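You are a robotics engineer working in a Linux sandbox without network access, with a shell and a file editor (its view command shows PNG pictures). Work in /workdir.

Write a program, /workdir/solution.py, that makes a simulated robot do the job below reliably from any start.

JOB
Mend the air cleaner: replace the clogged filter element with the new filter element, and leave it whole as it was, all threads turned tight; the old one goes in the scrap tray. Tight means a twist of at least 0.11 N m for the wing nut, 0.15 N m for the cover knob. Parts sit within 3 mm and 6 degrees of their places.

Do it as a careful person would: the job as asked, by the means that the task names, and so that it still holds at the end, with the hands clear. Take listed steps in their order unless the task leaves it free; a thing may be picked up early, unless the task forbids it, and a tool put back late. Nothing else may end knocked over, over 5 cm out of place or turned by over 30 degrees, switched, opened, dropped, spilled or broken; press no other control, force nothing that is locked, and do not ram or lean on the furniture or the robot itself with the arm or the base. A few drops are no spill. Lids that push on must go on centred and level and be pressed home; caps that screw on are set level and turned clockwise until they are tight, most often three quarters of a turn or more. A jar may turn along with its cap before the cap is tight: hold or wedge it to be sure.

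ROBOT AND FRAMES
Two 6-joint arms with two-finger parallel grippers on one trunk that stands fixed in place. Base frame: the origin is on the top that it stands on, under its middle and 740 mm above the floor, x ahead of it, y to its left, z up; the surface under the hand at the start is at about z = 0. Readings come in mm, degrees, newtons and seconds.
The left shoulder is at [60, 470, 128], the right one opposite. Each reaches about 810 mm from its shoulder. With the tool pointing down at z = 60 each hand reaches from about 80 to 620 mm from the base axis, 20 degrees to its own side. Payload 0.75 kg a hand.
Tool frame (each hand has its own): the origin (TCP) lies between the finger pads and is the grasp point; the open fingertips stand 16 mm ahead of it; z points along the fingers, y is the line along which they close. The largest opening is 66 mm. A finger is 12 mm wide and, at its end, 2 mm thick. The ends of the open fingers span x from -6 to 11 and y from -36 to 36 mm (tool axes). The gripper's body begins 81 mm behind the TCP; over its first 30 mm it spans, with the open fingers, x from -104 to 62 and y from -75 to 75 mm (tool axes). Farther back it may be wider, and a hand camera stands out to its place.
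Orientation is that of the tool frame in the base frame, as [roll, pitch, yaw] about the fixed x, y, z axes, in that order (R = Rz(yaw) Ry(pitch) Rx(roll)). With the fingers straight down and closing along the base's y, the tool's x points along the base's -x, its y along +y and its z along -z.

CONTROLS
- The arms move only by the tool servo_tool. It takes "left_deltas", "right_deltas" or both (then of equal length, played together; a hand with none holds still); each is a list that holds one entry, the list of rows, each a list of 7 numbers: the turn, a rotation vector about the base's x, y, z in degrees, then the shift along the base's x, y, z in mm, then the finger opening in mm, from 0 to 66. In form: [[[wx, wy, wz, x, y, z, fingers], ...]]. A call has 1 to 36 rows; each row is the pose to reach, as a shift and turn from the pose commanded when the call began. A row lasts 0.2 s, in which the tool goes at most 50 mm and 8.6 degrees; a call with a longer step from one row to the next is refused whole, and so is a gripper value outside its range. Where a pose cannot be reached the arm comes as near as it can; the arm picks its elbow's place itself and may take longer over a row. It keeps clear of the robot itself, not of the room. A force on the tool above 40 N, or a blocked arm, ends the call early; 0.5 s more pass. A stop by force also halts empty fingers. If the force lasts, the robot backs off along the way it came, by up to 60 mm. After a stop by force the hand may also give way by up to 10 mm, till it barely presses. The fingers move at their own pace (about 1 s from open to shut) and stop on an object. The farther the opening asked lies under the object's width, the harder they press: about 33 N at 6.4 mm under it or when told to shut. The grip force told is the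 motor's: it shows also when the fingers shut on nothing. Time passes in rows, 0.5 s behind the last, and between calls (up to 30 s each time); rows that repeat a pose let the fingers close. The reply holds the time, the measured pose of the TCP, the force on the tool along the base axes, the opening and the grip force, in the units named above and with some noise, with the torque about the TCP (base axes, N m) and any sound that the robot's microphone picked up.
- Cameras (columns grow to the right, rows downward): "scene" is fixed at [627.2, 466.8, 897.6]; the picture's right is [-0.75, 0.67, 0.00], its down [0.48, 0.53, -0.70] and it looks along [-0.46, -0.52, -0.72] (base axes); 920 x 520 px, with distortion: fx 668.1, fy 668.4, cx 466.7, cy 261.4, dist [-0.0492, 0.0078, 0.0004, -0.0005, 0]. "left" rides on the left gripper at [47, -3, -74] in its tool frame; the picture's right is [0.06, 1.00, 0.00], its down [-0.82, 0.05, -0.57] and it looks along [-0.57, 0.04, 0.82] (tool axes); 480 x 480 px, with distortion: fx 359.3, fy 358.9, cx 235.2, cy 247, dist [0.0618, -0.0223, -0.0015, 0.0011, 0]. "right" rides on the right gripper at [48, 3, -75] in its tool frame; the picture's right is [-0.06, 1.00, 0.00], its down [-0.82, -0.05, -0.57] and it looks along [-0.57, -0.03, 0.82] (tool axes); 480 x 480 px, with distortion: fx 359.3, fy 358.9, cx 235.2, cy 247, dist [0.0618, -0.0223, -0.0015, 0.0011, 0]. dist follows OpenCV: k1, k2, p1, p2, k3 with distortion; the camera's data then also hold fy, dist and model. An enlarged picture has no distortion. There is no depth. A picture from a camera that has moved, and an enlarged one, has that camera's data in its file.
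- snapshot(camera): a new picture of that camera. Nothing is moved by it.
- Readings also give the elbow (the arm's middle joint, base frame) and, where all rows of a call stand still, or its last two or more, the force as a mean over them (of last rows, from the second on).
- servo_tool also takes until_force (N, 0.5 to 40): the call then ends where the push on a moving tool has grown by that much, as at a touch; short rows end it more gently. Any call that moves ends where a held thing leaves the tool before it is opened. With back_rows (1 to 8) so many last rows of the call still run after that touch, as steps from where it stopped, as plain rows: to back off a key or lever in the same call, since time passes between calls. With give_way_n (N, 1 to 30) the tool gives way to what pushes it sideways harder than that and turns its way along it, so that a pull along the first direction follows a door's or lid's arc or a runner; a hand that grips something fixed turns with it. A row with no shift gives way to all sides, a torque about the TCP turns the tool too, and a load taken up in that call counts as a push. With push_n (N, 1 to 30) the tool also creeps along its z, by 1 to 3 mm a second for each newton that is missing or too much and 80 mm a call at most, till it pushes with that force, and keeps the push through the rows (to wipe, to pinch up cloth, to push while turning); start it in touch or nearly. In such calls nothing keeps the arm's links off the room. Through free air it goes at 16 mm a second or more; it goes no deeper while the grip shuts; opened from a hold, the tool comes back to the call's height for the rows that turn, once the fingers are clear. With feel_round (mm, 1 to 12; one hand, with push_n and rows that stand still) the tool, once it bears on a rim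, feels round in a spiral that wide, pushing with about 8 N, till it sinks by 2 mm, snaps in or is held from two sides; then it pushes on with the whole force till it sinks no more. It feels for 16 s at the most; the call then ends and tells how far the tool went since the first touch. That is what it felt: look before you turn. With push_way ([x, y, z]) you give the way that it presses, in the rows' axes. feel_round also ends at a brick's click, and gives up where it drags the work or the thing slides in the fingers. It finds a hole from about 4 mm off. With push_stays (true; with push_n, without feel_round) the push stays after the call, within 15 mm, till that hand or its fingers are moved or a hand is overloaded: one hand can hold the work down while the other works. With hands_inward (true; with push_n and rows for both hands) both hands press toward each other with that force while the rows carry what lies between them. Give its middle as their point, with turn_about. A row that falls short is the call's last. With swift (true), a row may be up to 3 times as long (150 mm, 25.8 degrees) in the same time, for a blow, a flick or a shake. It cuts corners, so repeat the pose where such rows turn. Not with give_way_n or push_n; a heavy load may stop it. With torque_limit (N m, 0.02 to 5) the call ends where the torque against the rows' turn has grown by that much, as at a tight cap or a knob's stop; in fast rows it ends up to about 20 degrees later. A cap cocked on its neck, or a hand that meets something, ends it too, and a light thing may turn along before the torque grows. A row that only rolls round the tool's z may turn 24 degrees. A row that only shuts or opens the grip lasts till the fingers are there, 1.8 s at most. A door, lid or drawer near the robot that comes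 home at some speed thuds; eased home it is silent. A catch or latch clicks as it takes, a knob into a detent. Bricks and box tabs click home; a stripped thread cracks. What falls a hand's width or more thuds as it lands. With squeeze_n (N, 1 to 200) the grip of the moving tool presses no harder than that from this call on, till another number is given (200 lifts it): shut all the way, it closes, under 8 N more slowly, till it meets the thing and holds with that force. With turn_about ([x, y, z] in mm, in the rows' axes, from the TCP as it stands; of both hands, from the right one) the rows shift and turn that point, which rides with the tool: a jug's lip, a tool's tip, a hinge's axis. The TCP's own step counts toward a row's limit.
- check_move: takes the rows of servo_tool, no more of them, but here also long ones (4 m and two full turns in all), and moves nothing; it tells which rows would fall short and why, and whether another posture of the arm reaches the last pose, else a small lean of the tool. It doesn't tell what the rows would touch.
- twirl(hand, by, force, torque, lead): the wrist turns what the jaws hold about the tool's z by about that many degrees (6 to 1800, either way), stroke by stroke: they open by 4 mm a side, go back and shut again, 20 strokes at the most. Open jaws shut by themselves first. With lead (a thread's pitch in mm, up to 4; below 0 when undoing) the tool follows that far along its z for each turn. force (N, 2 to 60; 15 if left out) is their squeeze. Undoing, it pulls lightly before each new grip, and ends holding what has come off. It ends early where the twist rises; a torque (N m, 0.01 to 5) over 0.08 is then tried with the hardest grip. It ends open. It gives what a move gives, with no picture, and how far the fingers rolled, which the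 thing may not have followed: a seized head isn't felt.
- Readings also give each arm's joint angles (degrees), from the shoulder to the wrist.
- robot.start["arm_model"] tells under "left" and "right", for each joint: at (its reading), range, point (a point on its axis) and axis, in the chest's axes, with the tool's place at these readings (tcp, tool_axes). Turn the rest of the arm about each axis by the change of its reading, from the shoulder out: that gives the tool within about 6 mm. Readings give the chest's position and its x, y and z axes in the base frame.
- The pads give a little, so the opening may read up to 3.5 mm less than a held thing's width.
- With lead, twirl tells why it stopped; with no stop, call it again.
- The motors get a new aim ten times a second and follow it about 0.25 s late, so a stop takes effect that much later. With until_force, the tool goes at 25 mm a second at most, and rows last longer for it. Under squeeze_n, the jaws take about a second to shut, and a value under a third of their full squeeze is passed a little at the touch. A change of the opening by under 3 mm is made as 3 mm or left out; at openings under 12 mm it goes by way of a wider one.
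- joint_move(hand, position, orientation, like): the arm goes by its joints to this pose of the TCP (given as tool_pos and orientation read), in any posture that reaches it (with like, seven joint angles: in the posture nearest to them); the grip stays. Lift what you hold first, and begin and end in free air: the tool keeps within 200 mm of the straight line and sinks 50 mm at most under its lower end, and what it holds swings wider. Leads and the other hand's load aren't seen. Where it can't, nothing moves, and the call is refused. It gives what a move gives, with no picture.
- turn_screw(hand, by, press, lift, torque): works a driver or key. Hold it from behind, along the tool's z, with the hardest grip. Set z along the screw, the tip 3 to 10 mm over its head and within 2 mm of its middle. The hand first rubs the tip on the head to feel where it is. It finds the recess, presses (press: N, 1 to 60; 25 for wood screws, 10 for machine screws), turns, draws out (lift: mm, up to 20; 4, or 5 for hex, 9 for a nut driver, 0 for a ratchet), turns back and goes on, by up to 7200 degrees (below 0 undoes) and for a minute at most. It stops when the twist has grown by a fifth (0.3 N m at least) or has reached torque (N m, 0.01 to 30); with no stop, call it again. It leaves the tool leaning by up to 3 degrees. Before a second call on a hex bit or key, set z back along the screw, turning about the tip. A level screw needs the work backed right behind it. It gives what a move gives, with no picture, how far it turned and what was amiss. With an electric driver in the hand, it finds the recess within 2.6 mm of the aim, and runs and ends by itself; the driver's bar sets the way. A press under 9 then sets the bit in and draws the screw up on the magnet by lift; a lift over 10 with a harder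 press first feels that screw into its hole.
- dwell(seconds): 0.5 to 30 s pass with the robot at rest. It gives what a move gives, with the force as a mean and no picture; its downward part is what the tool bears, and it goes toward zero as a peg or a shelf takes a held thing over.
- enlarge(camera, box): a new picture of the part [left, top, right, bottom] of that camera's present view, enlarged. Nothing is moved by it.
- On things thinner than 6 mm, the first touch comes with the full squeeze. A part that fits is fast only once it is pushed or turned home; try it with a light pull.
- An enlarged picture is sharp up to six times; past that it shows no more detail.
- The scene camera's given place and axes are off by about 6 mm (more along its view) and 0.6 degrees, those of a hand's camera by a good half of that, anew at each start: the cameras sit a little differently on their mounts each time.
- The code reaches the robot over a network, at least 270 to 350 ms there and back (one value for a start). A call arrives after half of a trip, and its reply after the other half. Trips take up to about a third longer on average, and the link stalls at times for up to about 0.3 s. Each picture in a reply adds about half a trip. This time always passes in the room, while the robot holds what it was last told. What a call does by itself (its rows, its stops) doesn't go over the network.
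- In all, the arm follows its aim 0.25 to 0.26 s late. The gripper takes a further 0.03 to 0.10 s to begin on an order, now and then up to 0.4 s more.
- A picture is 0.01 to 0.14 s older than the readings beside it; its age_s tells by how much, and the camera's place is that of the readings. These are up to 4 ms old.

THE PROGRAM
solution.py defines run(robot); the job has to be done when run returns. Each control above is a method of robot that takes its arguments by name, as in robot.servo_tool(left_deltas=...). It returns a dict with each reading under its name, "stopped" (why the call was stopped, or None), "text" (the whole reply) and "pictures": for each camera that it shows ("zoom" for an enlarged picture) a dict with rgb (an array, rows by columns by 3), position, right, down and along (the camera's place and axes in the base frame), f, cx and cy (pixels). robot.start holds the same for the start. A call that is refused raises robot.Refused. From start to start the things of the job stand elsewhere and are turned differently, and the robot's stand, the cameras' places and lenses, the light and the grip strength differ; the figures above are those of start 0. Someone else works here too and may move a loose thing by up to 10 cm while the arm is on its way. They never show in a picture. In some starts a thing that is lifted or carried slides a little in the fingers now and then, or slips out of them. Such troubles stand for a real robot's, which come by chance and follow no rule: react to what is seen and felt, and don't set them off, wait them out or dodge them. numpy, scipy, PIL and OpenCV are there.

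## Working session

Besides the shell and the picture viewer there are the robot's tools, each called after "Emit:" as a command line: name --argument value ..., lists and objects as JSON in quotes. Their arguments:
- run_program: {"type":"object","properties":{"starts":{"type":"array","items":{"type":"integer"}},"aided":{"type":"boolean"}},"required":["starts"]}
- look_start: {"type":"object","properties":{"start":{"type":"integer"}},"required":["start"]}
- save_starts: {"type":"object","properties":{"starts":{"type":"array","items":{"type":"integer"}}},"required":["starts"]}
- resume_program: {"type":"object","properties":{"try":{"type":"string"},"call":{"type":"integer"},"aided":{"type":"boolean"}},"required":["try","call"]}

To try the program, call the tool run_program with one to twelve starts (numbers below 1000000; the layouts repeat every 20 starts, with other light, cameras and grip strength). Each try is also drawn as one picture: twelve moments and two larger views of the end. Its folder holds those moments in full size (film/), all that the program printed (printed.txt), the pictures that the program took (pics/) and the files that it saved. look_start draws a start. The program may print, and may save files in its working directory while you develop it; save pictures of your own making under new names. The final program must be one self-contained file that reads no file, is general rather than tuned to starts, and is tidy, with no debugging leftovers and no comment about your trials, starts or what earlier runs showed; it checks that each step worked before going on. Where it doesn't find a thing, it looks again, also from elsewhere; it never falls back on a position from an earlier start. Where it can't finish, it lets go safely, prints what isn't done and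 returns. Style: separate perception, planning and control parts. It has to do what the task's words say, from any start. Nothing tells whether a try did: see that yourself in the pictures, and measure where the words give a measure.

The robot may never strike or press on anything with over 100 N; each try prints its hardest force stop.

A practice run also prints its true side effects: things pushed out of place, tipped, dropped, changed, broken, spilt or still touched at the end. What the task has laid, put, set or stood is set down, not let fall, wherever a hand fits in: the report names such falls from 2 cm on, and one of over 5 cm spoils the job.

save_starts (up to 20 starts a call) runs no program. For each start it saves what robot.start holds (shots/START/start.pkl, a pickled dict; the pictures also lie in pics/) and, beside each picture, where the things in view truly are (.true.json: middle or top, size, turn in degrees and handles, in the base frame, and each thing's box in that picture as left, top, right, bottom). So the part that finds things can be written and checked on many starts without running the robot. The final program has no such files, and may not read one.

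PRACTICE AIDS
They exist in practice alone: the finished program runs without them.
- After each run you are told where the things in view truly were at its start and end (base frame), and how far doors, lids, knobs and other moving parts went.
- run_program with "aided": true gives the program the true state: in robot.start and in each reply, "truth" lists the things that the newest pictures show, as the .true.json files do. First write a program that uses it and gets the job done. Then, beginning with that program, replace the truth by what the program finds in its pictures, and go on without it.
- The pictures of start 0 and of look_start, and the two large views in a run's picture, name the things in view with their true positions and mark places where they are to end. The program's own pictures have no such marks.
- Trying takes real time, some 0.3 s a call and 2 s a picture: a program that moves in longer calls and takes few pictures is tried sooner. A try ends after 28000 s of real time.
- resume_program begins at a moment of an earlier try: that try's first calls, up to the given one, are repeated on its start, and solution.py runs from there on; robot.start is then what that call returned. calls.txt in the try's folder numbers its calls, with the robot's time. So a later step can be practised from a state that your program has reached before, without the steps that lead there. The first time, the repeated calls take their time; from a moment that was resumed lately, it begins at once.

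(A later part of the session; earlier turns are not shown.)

```bash
cd /workdir; ls; ls src dev runs; wc -l src/*.py dev/*.py
```

```text
dev
pics
runs
shots
solution.py
src
start0
dev:
build.sh
dv.py
e.py
e1.py
e2.py
geo.py
hook.py
kin.py
lib0.py
mont.py
plate0.py
s4.py
show.sh
t_clean.py
t_err.py
t_err2.py
t_fing.py
t_fing2.py
t_fric.py
t_gl.py
t_st.py
x1.py
x2.py
x3.py
x4.py

runs:
002_start5
003_start4
004_start4
005_start4
006_start4
007_start4
008_start4
009_start4
010_start4
011_start4
012_start4
013_start0
013_start11
013_start12
013_start4
014_start0
014_start12
014_start4
015_start0
015_start12
015_start14
015_start4
016_start4

src:
a_head.py
b_shapes.py
c_vision.py
e_chain.py
f_arm.py
   89 src/a_head.py
   66 src/b_shapes.py
  182 src/c_vision.py
   44 src/e_chain.py
  161 src/f_arm.py
   42 dev/dv.py
   25 dev/e.py
   20 dev/e1.py
   17 dev/e2.py
   20 dev/geo.py
   39 dev/hook.py
   19 dev/kin.py
   69 dev/lib0.py
   17 dev/mont.py
   43 dev/plate0.py
   66 dev/s4.py
   19 dev/t_clean.py
   36 dev/t_err.py
   18 dev/t_err2.py
   20 dev/t_fing.py
   12 dev/t_fing2.py
   13 dev/t_fric.py
    8 dev/t_gl.py
   15 dev/t_st.py
   52 dev/x1.py
   57 dev/x2.py
   73 dev/x3.py
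   52 dev/x4.py
 1294 total
```

```bash
cd /workdir; cat src/a_head.py src/b_shapes.py src/c_vision.py
```

```text
"""Replace the clogged filter element of an air cleaner with a two-armed robot.

Lengths are in mm and angles in degrees. Poses are 4 x 4 matrices.
"""
from collections import namedtuple

import cv2
import numpy as np
from scipy.optimize import least_squares
from scipy.spatial.transform import Rotation


class Trouble(Exception):
    """A step could not be done."""


# ======================================================================
# Geometry
# ======================================================================

def turn(vector):
    """Rotation matrix of a rotation vector."""
    return cv2.Rodrigues(np.radians(np.asarray(vector, float)))[0]


def turn_vector(matrix):
    return Rotation.from_matrix(matrix).as_rotvec(degrees=True)


def pose(position=(0, 0, 0), axes=None):
    result = np.eye(4)
    result[:3, 3] = position
    if axes is not None:
        result[:3, :3] = axes
    return result


def upright(position, yaw=0.0):
    """Pose of a thing that stands level, with its long side along the yaw."""
    return pose(position, turn([0, 0, yaw]))


def downward(position, heading):
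    """Tool pose with the fingers straight down and the camera looking along the heading."""
    return pose(position, turn([0, 0, heading]) @ np.diag([-1.0, 1.0, -1.0]))


def inverse(a):
    return pose(-a[:3, 3] @ a[:3, :3], a[:3, :3].T)


def carried(a, points):
    return np.asarray(points, float) @ a[:3, :3].T + a[:3, 3]


def nudged(a, step):
    """The pose shifted by step[:3] and turned about its own origin by step[3:]."""
    step = np.asarray(step, float)
    axes = turn(step[3:]) @ a[:3, :3] if len(step) > 3 else a[:3, :3]
    return pose(a[:3, 3] + step[:3], axes)


def gap(a, b):
    """The step that takes pose a to pose b."""
    return np.r_[b[:3, 3] - a[:3, 3], turn_vector(b[:3, :3] @ a[:3, :3].T)]


def yaw_of(a):
    return np.degrees(np.arctan2(a[1, 0], a[0, 0]))


def heading_of(tool):
    return np.degrees(np.arctan2(-tool[1, 0], -tool[0, 0]))


def tilt_of(a):
    return np.degrees(np.arccos(min(1.0, abs(a[2, 2]))))


def wrapped(angle, period=360.0):
    return (angle + period / 2) % period - period / 2


def along(heading):
    return np.array([np.cos(np.radians(heading)), np.sin(np.radians(heading)), 0.0])


def norm(vector):
    return float(np.linalg.norm(vector))


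# ======================================================================
# Shapes of the things: convex pieces, listed from the bottom up, with the
# origin under the middle and x along the long side
# ======================================================================

Piece = namedtuple("Piece", "colour points")


def oval(length, width, z, centre=(0, 0)):
    """Level outline with half-round ends; a circle if length and width are equal."""
    angles = np.radians(np.r_[np.linspace(-90, 90, 17), np.linspace(90, 270, 17)])
    ends = np.repeat([1, -1], 17) * (length - width) / 2
    return np.c_[centre[0] + ends + width / 2 * np.cos(angles),
                 centre[1] + width / 2 * np.sin(angles), np.full(34, float(z))]


def oblong(length, width, z):
    return np.array([[i * length / 2, j * width / 2, z] for i, j in ((1, 1), (-1, 1), (-1, -1), (1, -1))], float)


def block(colour, length, width, low, high, bevel=0.0, outline=oval, **where):
    """A prism whose top and bottom edges are bevelled."""
    levels = ((low, bevel), (low + bevel, 0), (high - bevel, 0), (high, bevel))
    return Piece(colour, np.vstack([outline(length - 2 * cut, width - 2 * cut, z, **where) for z, cut in levels]))


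def placed(shape, where):
    return [Piece(piece.colour, carried(where, piece.points)) for piece in shape]


def fingers(opening, colour="black"):
    """Both fingers in the tool's axes."""
    corners = np.array([[x, y, 16.2] for x in (8.7, -1.2) for y in (-0.1, 1.6)]
                       + [[x, y, -54] for x in (24.1, -22.5) for y in (4.9, 28.2)]) + [0, opening / 2, 0]
    return [Piece(colour, corners), Piece(colour, corners * [1, -1, 1])]


PLATE = [block("green", 190, 120, 0, 10, 0.5, oblong)] + [
    block("grey", 8.7, 8.7, 10, 16.5, 0.8, centre=(i * 83.1, j * 48.1)) for i in (1, -1) for j in (1, -1)
] + [block(None, 127, 84, 10, 30)]
STUD_TIP = 117.0

Part = namedtuple("Part", "name shape seat hold width opening squeeze")
KNOB = Part("cover knob", [block("black", 18, 18, 0, 6), block("black", 34.2, 34.2, 5.3, 22, 3.7)],
            seat=110, hold=25, width=33, opening=52, squeeze=200)
COVER = Part("cover", [block("red", 118.2, 76, 3, 49), block("red", 67.6, 52.6, 45, 84, 3.3)],
             seat=26, hold=78, width=51.5, opening=66, squeeze=200)
NUT = Part("wing nut", [block("grey", 16, 16, 0, 9), block("grey", 38, 3, 5, 18, outline=oblong)],
           seat=84, hold=18.2, width=15, opening=50, squeeze=200)
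WASHER = Part("wide washer", [block("yellow", 35, 35, 0, 4)],
              seat=80, hold=17, width=34, opening=52, squeeze=200)
SEAL = Part("sealing washer", [block("blue", 28, 28, 0, 8)],
            seat=72, hold=18.5, width=27, opening=44, squeeze=10)
SLEEVE = Part("foam sleeve", [block("grey", 96, 58, 0, 34)],
              seat=26, hold=36, width=57.5, opening=66, squeeze=8)
OLD_ELEMENT = Part("clogged filter element", [block("brown", 83, 45, 0, 46)],
                   seat=26, hold=48, width=44, opening=62, squeeze=12)
NEW_ELEMENT = Part("new filter element", [block("orange", 83, 45, 0, 46)],
                   seat=26, hold=48, width=44, opening=62, squeeze=12)


def stack(*parts):
    """The cleaner with these parts in their places."""
    return PLATE + [piece for part in parts for piece in placed(part.shape, pose([0, 0, part.seat]))]


# ======================================================================
# Perception: pictures, colours and outline fits
# ======================================================================

WOOD = np.array([200.0, 170.0, 122.0])


def ramp(value, zero, one):
    return np.clip((value - zero) / (one - zero), 0, 1)


def likeness(rgb, colour):
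    """How much white-balanced pixels look like one of the named colours, from 0 to 1."""
    red, green, blue = np.moveaxis(np.maximum(rgb, 0) + 4.0, -1, 0)
    warm, cool = np.log(red / green), np.log(blue / green)
    if colour == "green":
        return ramp(warm, 0.0, -0.14) * ramp(cool, 0.15, 0.0)
    if colour == "red":
        return ramp(warm, 0.42, 0.62) * ramp(cool + 0.1 * warm, -0.34, -0.2)
    if colour == "orange":
        return ramp(warm, 0.38, 0.55) * ramp(cool, -0.12, -0.26) * ramp(red, 70, 110)
    if colour == "brown":
        return ramp(warm, 0.08, 0.18) * ramp(cool, -0.27, -0.17) * ramp(red, 200, 160)
    if colour == "yellow":
        return ramp(cool, -0.5, -0.75) * ramp(warm, 0.5, 0.35)
    if colour == "blue":
        return ramp(cool, 0.2, 0.4)
    if colour == "grey":
        return ramp(cool, -0.24, -0.12) * ramp(cool, 0.35, 0.25) * ramp(np.abs(warm), 0.2, 0.1)
    if colour == "black":
        return ramp(red, 125, 85) * ramp(warm, 0.6, 0.4) * ramp(warm, -0.25, -0.12)
    raise ValueError(colour)


class View:
    """A picture without lens distortion, balanced on the colour of the bench."""

    def __init__(self, picture, gains=None):
        self.focal = np.array([picture["f"], picture.get("fy", picture["f"])], float)
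        self.centre = np.array([picture["cx"], picture["cy"]], float)
        axes = np.array([picture["right"], picture["down"], picture["along"]], float).T
        self.told = pose(picture["position"], Rotation.from_matrix(axes).as_matrix())
        rgb = np.asarray(picture["rgb"], np.float32)
        self.size = np.array(rgb.shape[1::-1])
        self.outside = np.zeros(rgb.shape[:2], bool)
        if np.any(picture.get("dist", 0)):
            lens = np.array([[self.focal[0], 0, self.centre[0]], [0, self.focal[1], self.centre[1]], [0, 0, 1]])
            x, y = cv2.initUndistortRectifyMap(lens, np.array(picture["dist"], float), None, lens,
                                               tuple(self.size), cv2.CV_32FC1)
            rgb = cv2.remap(rgb, x, y, cv2.INTER_CUBIC, borderMode=cv2.BORDER_REPLICATE)
            self.outside = (x < 0) | (y < 0) | (x > self.size[0] - 1) | (y > self.size[1] - 1)
        self.gains = self._balance(rgb, gains)
        self.rgb = rgb * self.gains.astype(np.float32)

    @staticmethod
    def _balance(rgb, earlier):
        pixels = np.maximum(rgb[::3, ::3].reshape(-1, 3), 1)
        warm, cool = np.log(pixels[:, 0] / pixels[:, 1]), np.log(pixels[:, 2] / pixels[:, 1])
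        wood = (warm > 0.03) & (warm < 0.32) & (cool < -0.17) & (cool > -0.55) & (pixels[:, 1] > 80)
        if wood.mean() < 0.08:
            return np.ones(3) if earlier is None else earlier
        return WOOD / np.median(pixels[wood], axis=0)

    def pixels(self, points):
        """Where points given in the camera's axes show."""
        return points[:, :2] / np.maximum(points[:, 2:], 1.0) * self.focal + self.centre

    def on_level(self, camera, pixels, z):
        """The points at height z that the pixels show."""
        pixels = np.atleast_2d(pixels)
        rays = np.c_[(pixels - self.centre) / self.focal, np.ones(len(pixels))] @ camera[:3, :3].T
        return camera[:3, 3] + rays * ((z - camera[2, 3]) / np.minimum(rays[:, 2], -1e-3))[:, None]

    def paint(self, pieces, margin=0):
        """Picture of the number of the piece that each pixel shows, with -1 for none."""
        canvas = np.full(self.outside.shape, -1, np.int16)
        for number, piece in enumerate(pieces):
            corners = np.clip(self.pixels(piece.points), -2000, 2000)
            hull = cv2.convexHull(np.round(corners * 8).astype(np.int32))
            cv2.fillConvexPoly(canvas, hull, number, shift=3)
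            if margin:
                cv2.polylines(canvas, [hull], True, number, 2 * margin, shift=3)
        return canvas


Edges = namedtuple("Edges", "piece start end share normal pixel")
Fit = namedtuple("Fit", "values support error count")


def visible_edges(view, pieces, fitted, hidden):
    """Points along the outlines of the fitted pieces where two colours should meet."""
    canvas = view.paint(pieces)
    canvas[hidden | view.outside] = len(pieces)
    canvas = np.pad(canvas, 1, constant_values=len(pieces))
    colours = np.array([piece.colour or "" for piece in pieces] + ["hidden", "bench"])
    found = []
    for number in fitted:
        corners = view.pixels(pieces[number].points)
        start = cv2.convexHull(corners.astype(np.float32), returnPoints=False)[:, 0]
        end = np.roll(start, -1)
        sides = corners[end] - corners[start]
        lengths = np.maximum(np.linalg.norm(sides, axis=1), 1e-6)
        marks = np.r_[0, np.cumsum(lengths)]
        spots = np.arange(0, marks[-1] - 0.01, np.clip(marks[-1] / 120, 2, 6))
        side = np.searchsorted(marks, spots, side="right") - 1
        share = (spots - marks[side]) / lengths[side]
        normal = sides[side][:, ::-1] * [1, -1] / lengths[side][:, None]
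        pixel = corners[start[side]] + sides[side] * share[:, None]
        keep = np.ones(len(spots), bool)
        for offset in (-3, -1.5, 1.5, 3.5):
            x, y = np.clip(np.round(pixel + normal * offset).astype(int) + 1, 0, view.size + 1).T
            shown = canvas[y, x]
            same = colours[shown] == pieces[number].colour
            keep &= same if offset < 0 else ~same & (shown < number)
        found.append([column[keep] for column in
                      (np.full(len(spots), number), start[side], end[side], share, normal, pixel)])
    return Edges(*(np.concatenate(column) for column in zip(*found)))


def edge_offsets(view, pieces, edges, reach):
    """How far along its normal each edge point truly lies; NaN where no such edge shows."""
    steps = np.arange(-reach - 4, reach + 4.01, 0.5)
    lines = edges.pixel[:, None] + edges.normal[:, None] * steps[:, None]
    sideways = (edges.normal[:, ::-1] * [1, -1])[:, None]
    profile = np.mean([cv2.remap(view.rgb, (lines + k * sideways).astype(np.float32), None, cv2.INTER_LINEAR,
                                 borderMode=cv2.BORDER_REPLICATE) for k in (-1, 0, 1)], axis=0)
    inside = np.zeros(profile.shape[:2])
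    for number in np.unique(edges.piece):
        rows = edges.piece == number
        inside[rows] = likeness(profile[rows], pieces[number].colour)
    total = np.cumsum(inside, axis=1)
    middle = np.arange(8, len(steps) - 8)
    contrast = (total[:, middle - 1] - total[:, middle - 7] - total[:, middle + 6] + total[:, middle]) / 6
    best = np.argmax(contrast - 0.25 * (steps[middle] / reach) ** 2, axis=1)
    rows = np.arange(len(best))
    window = profile[rows[:, None], middle[best][:, None] + np.arange(-5, 6)]
    change = window[:, 0] - window[:, -1]
    share = np.einsum("nkc,nc->nk", window - window[:, -1:], change) / (np.sum(change ** 2, axis=1)[:, None] + 1)
    offset = steps[middle[best]] + (np.clip(share, 0, 1).sum(axis=1) - 5.5) / 2
    return np.where(contrast[rows, best] > 0.4, offset, np.nan)


def fit_outlines(view, scene, spread, reaches, hidden=None, start=None):
    """Find the values for which the pieces scene(values), in the camera's axes, match the picture.

    spread is the expected size of each value and reaches are the search widths of the rounds in
    pixels. Pieces without a colour only hide what lies behind them.
    """
    spread = np.asarray(spread, float)
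    values = np.zeros(len(spread)) if start is None else np.array(start, float)
    hidden = np.zeros_like(view.outside) if hidden is None else hidden
    result = Fit(values, 0.0, np.inf, 0)
    for reach in reaches:
        pieces = scene(values)
        edges = visible_edges(view, pieces, [k for k, piece in enumerate(pieces) if piece.colour], hidden)
        if len(edges.piece) < 12:
            return Fit(values, 0.0, np.inf, 0)
        offsets = edge_offsets(view, pieces, edges, reach)
        seen = np.isfinite(offsets)
        if seen.sum() < 10:
            return Fit(values, 0.0, np.inf, 0)
        first = np.cumsum([0] + [len(piece.points) for piece in pieces])[edges.piece]

        def outward(trial):
            corners = view.pixels(np.vstack([piece.points for piece in scene(trial)]))
            share = edges.share[:, None]
            pixel = corners[first + edges.start] * (1 - share) + corners[first + edges.end] * share
            return np.sum((pixel - edges.pixel) * edges.normal, axis=1)[seen]

        slopes = np.array([outward(values + 0.05 * step) / 0.05 for step in np.eye(len(values))]).T
        step, misses = np.zeros(len(values)), offsets[seen]
        for scale in np.geomspace(reach, 0.25 + reach / 8, 6):
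            weights = 1 / (1 + (misses / scale) ** 2) ** 2
            normal = slopes.T * weights @ slopes + np.diag(spread ** -2)
            step = np.linalg.solve(normal, slopes.T * weights @ offsets[seen] - values / spread ** 2)
            misses = offsets[seen] - slopes @ step
        values = values + step
        close = np.abs(misses) < 1.5
        result = Fit(values, close.sum() / len(seen), float(np.median(np.abs(misses))), int(close.sum()))
    return result
```

```bash
cd /workdir; cat src/e_chain.py src/f_arm.py dev/hook.py dev/x4.py
```

```text
# ======================================================================
# Control: one arm
# ======================================================================

JOINTS = [0, 1, 3, 4, 5, 6]


class Chain:
    """Kinematics of one arm."""

    def __init__(self, start, side):
        model = start["arm_model"][side]
        chest = pose(start["chest position"], Rotation.from_matrix(np.array(start["chest axes"]).T).as_matrix())
        self.zero = np.array(model["at"])[JOINTS]
        self.limits = np.array(model["range"])[JOINTS]
        self.points = carried(chest, np.array(model["point"])[JOINTS])
        self.axes = np.array(model["axis"])[JOINTS] @ chest[:3, :3].T
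        self.axes /= np.linalg.norm(self.axes, axis=1, keepdims=True)
        self.tool = chest @ pose(model["tcp"], Rotation.from_matrix(np.array(model["tool_axes"]).T).as_matrix())

    def forward(self, angles):
        """The tool's pose, and its step for one degree of each joint."""
        link, axes, points = np.eye(4), [], []
        for axis, point, angle in zip(self.axes, self.points, angles - self.zero):
            axes.append(link[:3, :3] @ axis)
            points.append(carried(link, point))
            spin = turn(axis * angle)
            link = link @ pose(point - spin @ point, spin)
        tool = link @ self.tool
        shifts = np.radians(np.cross(axes, tool[:3, 3] - np.array(points)))
        return tool, np.vstack([shifts.T, np.array(axes).T])

    def solve(self, tool, guess):
        """Joint angles near the guess for a tool pose."""
        angles = np.array(guess, float)
        for _ in range(30):
            reached, slopes = self.forward(angles)
            step = np.linalg.lstsq(slopes, gap(reached, tool), rcond=1e-6)[0]
            angles += step * min(1.0, 20 / (np.abs(step).max() + 1e-9))
            if np.abs(step).max() < 1e-3:
                break
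        return angles


class Arm:
    """Moves one arm in true coordinates, against the errors of its readings and its friction."""

    SLACK = np.array([0, 0.8, 0.55, 0, 0.3, 0])
    SAG = np.array([0, 0.5, -0.2, 0.1, 0.9, 0])

    def __init__(self, robot, side):
        self.robot, self.side = robot, side
        self.chain = Chain(robot.start, side)
        self.shoulder = self.chain.points[1]
        self._note(robot.start)
        self.command = downward(self.read[:3, 3], 0) if tilt_of(self.read) < 2 else self.read
        self.opening = self.width
        self.way = 0
        self.errors = np.zeros(13)
        self.told_mount = inverse(self.read) @ View(robot.start["pictures"][side]).told
        self.mount = self.told_mount
        self.gains = None

    def _note(self, reply):
        def reading(name):
            return np.array(reply[f"{self.side}_{name}"], float)

        self.read = pose(reading("tool_pos"), Rotation.from_euler("xyz", reading("orientation"), True).as_matrix())
        self.angles = reading("joint angles")[JOINTS]
        self.width = float(reading("width"))
        self.force = reading("contact_force")
        self.torque = reading("torque")
        self.stopped = reply["stopped"]

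    def corrected(self, read, errors=None, angles=None):
        """The true tool pose for a pose as it is read."""
        errors = self.errors if errors is None else errors
        angles = self.chain.solve(read, self.angles) if angles is None else angles
        tool = self.chain.forward(angles + errors[:6])[0] @ inverse(self.chain.forward(angles)[0]) @ read
        return nudged(tool, errors[6:9]) @ pose([*errors[9:11], 0], turn([*errors[11:13], 0]))

    @property
    def tool(self):
        return self.corrected(self.read)

    def _posture(self, tool):
        """Joint angles for a tool pose that points about downward."""
        reached = self.chain.forward(self.angles)[0]
        angles = self.angles
        for share in (0.25, 0.5, 0.75, 1.0):
            heading = heading_of(reached) * (1 - share) + heading_of(tool) * share
            angles = self.chain.solve(downward(reached[:3, 3] * (1 - share) + tool[:3, 3] * share, heading), angles)
        return self.chain.solve(tool, angles)

    def _command_for(self, tool, way):
        """The command that holds the tool at a true pose while it rises (1) or sinks (-1)."""
        read = tool
        angles = self._posture(read)
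        for _ in range(3):
            read = nudged(read, gap(self.corrected(read, angles=angles), tool))
            angles = self.chain.solve(read, angles)
        return nudged(read, self._lead(angles) * way - self.chain.forward(angles)[1] @ self.SAG)

    def _lead(self, angles):
        """How far the command has to run ahead of a rising tool."""
        slopes = self.chain.forward(angles)[1]
        rates = np.linalg.lstsq(slopes, [0, 0, 1, 0, 0, 0], rcond=1e-6)[0]
        return slopes @ (self.SLACK * np.clip(rates / 0.02, -1, 1))

    def play(self, rows, **options):
        """Run (command, opening) rows. Tells whether they ran to their end."""
        for first in range(0, len(rows), 36):
            batch = rows[first:first + 36]
            deltas = [[*np.roll(gap(self.command, command), 3).tolist(), float(opening)] for command, opening in batch]
            self._note(self.robot.servo_tool(**{f"{self.side}_deltas": [deltas]}, **options))
            self.command, self.opening = batch[-1]
            if self.stopped:
                self.command, self.way = self.read, 0
                return False
        return True

    def _line(self, start, end, speed):
        """Commands from start to end that never swing the camera's view round by the back."""
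        level = [inverse(downward(p[:3, 3], heading_of(p))) @ p for p in (start, end)]
        lean = gap(*level)[3:]
        swing = heading_of(end) - heading_of(start)
        count = int(np.ceil(max(norm(end[:3, 3] - start[:3, 3]) / speed, (abs(swing) + norm(lean)) / 8, 1)))
        return [downward(start[:3, 3] * (1 - share) + end[:3, 3] * share, heading_of(start) + swing * share)
                @ nudged(level[0], np.r_[0, 0, 0, lean * share]) for share in np.arange(1, count + 1) / count]

    def travel(self, *tools, way=-1, speed=35, opening=None):
        """Go through free air by way of these true poses, to within some millimetres."""
        opening = self.opening if opening is None else opening
        commands = [self.command]
        for tool in tools:
            commands += self._line(commands[-1], self._command_for(tool, way), speed)
        self.way = way
        return self.play([(command, opening) for command in commands[1:]])

    def step(self, shift, **options):
        """Shift the command, first taking up the joints' friction if the tool changes its way."""
        shift = np.r_[shift, np.zeros(6 - len(shift))]
        way = int(np.sign(shift[2])) or self.way
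        start = nudged(self.command, self._lead(self.angles) * (way - self.way))
        count = int(np.ceil(max(norm(shift[:3]) / 12, norm(shift[3:]) / 5, 1)))
        self.way = way
        return self.play([(nudged(start, shift * (k + 1) / count), self.opening) for k in range(count)], **options)

    def glide(self, target, longest=8.0, steer=True, patience=4.0, level=False):
        """Rise or sink to a true pose in steps that each make up for the sideways error of the last.

        Returns how far short of the target's height the tool was held up, or 0.
        """
        way = np.sign(target[2, 3] - self.tool[2, 3])
        owed = 0.0
        for count in range(60):
            error = gap(self.tool, target)
            left = error[2] * way
            if left < 0.6:
                return 0.0
            if owed > patience:
                break
            length = min(longest, max(0.6 * left, min(left, 2.0)))
            sideways = np.clip(error[:2], -4, 4) if steer else np.zeros(2)
            height = self.read[2, 3]
            if not self.step(np.r_[sideways, way * length, error[3:] * (level and count == 0)]):
                break
            owed = max(0.0, owed + length - way * (self.read[2, 3] - height) - 0.1 * length)
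        return abs(target[2, 3] - self.tool[2, 3])

    def hover(self, target, height, opening=None):
        """Come down to a height over the target, with the hand set true, ready to glide."""
        self.travel(nudged(target, [0, 0, height + 14]), opening=opening)
        self.step([0, 0, -7])
        error = gap(self.tool, nudged(target, [0, 0, height]))
        self.step(np.r_[error[:2], min(error[2], -4), error[3:]])

    def grip(self, opening, squeeze=200):
        self.play([(self.command, opening)], squeeze_n=squeeze)

    def roll_rows(self, start, angle, opening, rise=0.0, pace=22.0):
        """Rows that turn the tool about its own axis, anticlockwise as seen from above."""
        count = int(np.ceil(abs(angle) / pace))
        return [(nudged(start @ pose(axes=turn([0, 0, -angle * k / count])), [0, 0, rise * k / count]), opening)
                for k in range(1, count + 1)]

    def look(self):
        """A picture from the hand's camera, and the true pose of that camera."""
        view = View(self.robot.snapshot(camera=self.side)["pictures"][self.side], self.gains)
        self.gains = view.gains
        self.read = view.told @ inverse(self.told_mount)
        return view, self.tool @ self.mount

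    def fit_errors(self, sightings):
        """Explain sightings (pose as read, joint angles, true pose) by offsets of joints, base and tool."""
        spread = np.r_[[3] * 6, 25, 25, 3, 0.7, 0.7, 0.2, 0.2]

        def misses(errors):
            gaps = [gap(self.corrected(read, errors, angles), true) / [0.3, 0.3, 0.3, 0.12, 0.12, 0.12]
                    for read, angles, true in sightings]
            return np.r_[np.ravel(gaps), errors / spread]

        self.errors = least_squares(misses, self.errors, loss="soft_l1", f_scale=2, x_scale=spread).x


# ---- dev hook ----
import pickle as _pk, sys as _sys
np.set_printoptions(precision=2, suppress=True, linewidth=200)
LOG=[]; _F=open('dev.txt','w')
def say(*a):
    print(' '.join(' '.join(str(x).split()) for x in a),file=_F,flush=True)
class Spy:
    def __init__(s,robot): s.r=robot; s.start=robot.start; s.Refused=robot.Refused; s.n=0; s.truth=robot.start.get('truth',[]); s.t=0
    def __getattr__(s,name):
        def f(**kw):
            r=getattr(s.r,name)(**kw); s.n+=1
            if 'truth' in r and r.get('pictures'): s.truth=r['truth']
            s.t=r.get('time',s.t); s.last=r
            return r
        return f
def truth(robot,name):
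    for t in robot.truth:
        if name in t['name']: return t
def tr(robot,*names):
    for t in robot.truth:
        if any(n in t['name'] for n in names): say('   TRUE',t['name'],t.get('centre'),'yaw',t['yaw'],'tilt',t.get('tilt'),t.get('foot_top_z'))
_play=Arm.play
def play(s,rows,**o):
    ok=_play(s,rows,**o); T=s.tool; f=_sys._getframe(1); st=[]
    while f and len(st)<3 and f.f_code.co_name not in('run','<module>'): st.append(f.f_code.co_name); f=f.f_back
    snd=[l for l in s.robot.last['text'].split('\n') if not l.startswith(('left_','right_','chest','time'))]
    say(s.robot.n,'t%.0f'%s.robot.t,s.side[0],'<'.join(st),np.round(T[:3,3],1),'h%.0f'%heading_of(T),'tl%.1f'%tilt_of(T),'lag',np.round((s.command-s.read)[:3,3],1),'F',s.force,'Tz',s.torque[2],'w',s.width,s.stopped or '',[x for x in snd if x and 'stopped' not in x] or '')
    return ok
Arm.play=play
_look=Arm.look
def look(s):
    v,c=_look(s); f=_sys._getframe(1)
    LOG.append(dict(n=s.robot.n,side=s.side,pic=s.robot.last['pictures'][s.side],truth=s.robot.last.get('truth'),camera=c,mount=s.mount,tool=s.tool,read=s.read,width=s.width,by=f.f_code.co_name,tag=TAG[0],gains=v.gains))
    return v,c
TAG=['']
Arm.look=look
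def save(): _pk.dump(LOG,open('log.pkl','wb'))
def calibrate(a,C,H,sg):
    S=[]
    for k,(h,d,z) in enumerate(((H,90,215),(H+25*sg,180,180),(H-25*sg,170,180),(H-65*sg,40,190),(H+70*sg,25,185),(H,20,172))):
        a.travel(downward(C[:3,3]-along(h)*d+[0,0,z],h),way=0); v,cam=a.look()
        if k==0:
            f=fit_outlines(v,lambda x:placed(fingers(a.width),inverse(nudged(a.told_mount,x))),[3,3,3,.3,.3,.3],(25,25,12,6,3,2)); a.mount=nudged(a.told_mount,f.values); say('mount',f)
        hid=v.paint(placed(fingers(a.width),inverse(a.mount)),3)>=0; T=a.tool
        f=fit_outlines(v,lambda x:placed(stack(COVER,KNOB),inverse(nudged(T,x)@a.mount)@C),[10,10,10,3,3,3],(50,40,30,20,12,6,3,2)[0 if k==0 else 3:],hid)
        S.append((a.read,a.chain.solve(a.read,a.angles),nudged(T,f.values))); a.fit_errors(S); say('sight',f,a.errors)
def watch(b,tag=''):
    TAG[0]=tag; b.look(); b.robot.enlarge(camera=b.side,box=[170,150,310,290])
def run(robot):
    robot=Spy(robot)
    try:
        C=upright(truth(robot,'cover')['centre'][:2]+[0],90); N=truth(robot,'new')
        sg=1 if N['centre'][1]>0 else -1; H=-90*sg; c=C[:3,3]
        a=Arm(robot,'left' if sg>0 else 'right'); b=Arm(robot,'right' if sg>0 else 'left')
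        b.travel(downward([200,-sg*380,250],0),way=0); a.travel(downward([220,sg*330,250],0),way=0)
        calibrate(a,C,H,sg)
        a.robot.mark=a.robot.n; say('STATE',repr(a.errors.tolist()),repr(a.mount.tolist()))
        spots={KNOB.name:(100,10),NUT.name:(100,70),WASHER.name:(100,130),SEAL.name:(40,150),COVER.name:(120,290),SLEEVE.name:(-110,130),OLD_ELEMENT.name:(120,-90)}
        def spot(p): return c+[spots[p.name][0],spots[p.name][1]*sg,0]
        def at(p,z,h=H): return downward(np.array(p)+[0,0,z],h)
        def park(p,tag):
            a.step([0,0,max(2,132+p.hold-a.tool[2,3])]); TAG[0]='held '+p.name; a.look(); tr(robot,tag)
            a.travel(at(spot(p),132+p.hold)); a.hover(at(spot(p),p.hold),30); r=a.glide(at(spot(p),p.hold-4),patience=3); say('down',r,a.tool[2,3]-p.hold)
            a.grip(p.opening); a.step([0,0,60]); TAG[0]='parked '+p.name; a.look(); tr(robot,tag); a.step([0,0,150-a.tool[2,3]+10])
        def unscrew(p,tag,pitch,first):
            lo,hi=(-120,60) if sg>0 else (-60,120)
            a.hover(at(c,p.seat+p.hold),35,p.opening); TAG[0]='over '+p.name; a.look(); a.glide(at(c,p.seat+p.hold)); a.grip(0); TAG[0]='on '+p.name; a.look()
            turned=0; h=H
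            for k in range(20):
                a.play(a.roll_rows(a.command,hi-h,0,pitch*(hi-h)/360)); turned+=hi-h
                if k>=first:
                    T=a.tool; r=a.glide(nudged(T,[0,0,5]),longest=3,steer=False,patience=3.5); say('pull',turned,r); a.look(); tr(robot,tag)
                    if r==0: break
                    a.step([0,0,-3])
                a.play([(a.command,p.opening)]+a.roll_rows(a.command,-180,p.opening)); h=lo
                e=gap(a.tool,at(c,p.seat+p.hold+pitch*turned/360)); say('off',e[:3])
                a.grip(0)
            a.glide(at(c,STUD_TIP+8+p.hold)); a.travel(at(c,132+p.hold))
        unscrew(KNOB,'knob',1,10); park(KNOB,'knob')
        def off(p,tag):
            a.travel(at(c,160),opening=p.opening); a.hover(at(c,p.seat+p.hold),max(30,122+16-p.seat-p.hold),p.opening); TAG[0]='over '+p.name; a.look()
            say('glide',a.glide(at(c,p.seat+p.hold))); a.grip(0,p.squeeze); TAG[0]='on '+p.name; a.look()
            say('lift',a.glide(at(c,STUD_TIP+8+p.hold),longest=12,patience=6)); park(p,tag)
        off(COVER,'cleaner cover'); a.travel(at(c,160))
        unscrew(NUT,'wing',1.25,7); park(NUT,'wing')
        off(WASHER,'wide'); off(SEAL,'seal'); off(SLEEVE,'foam'); off(OLD_ELEMENT,'clog')
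        for h,d,z in ((H,0,150),(H,60,170),(H+50*sg,30,160)):
            a.travel(at(c-along(h)*d,z,h)); TAG[0]='bare'; a.look()
    finally: save()
```

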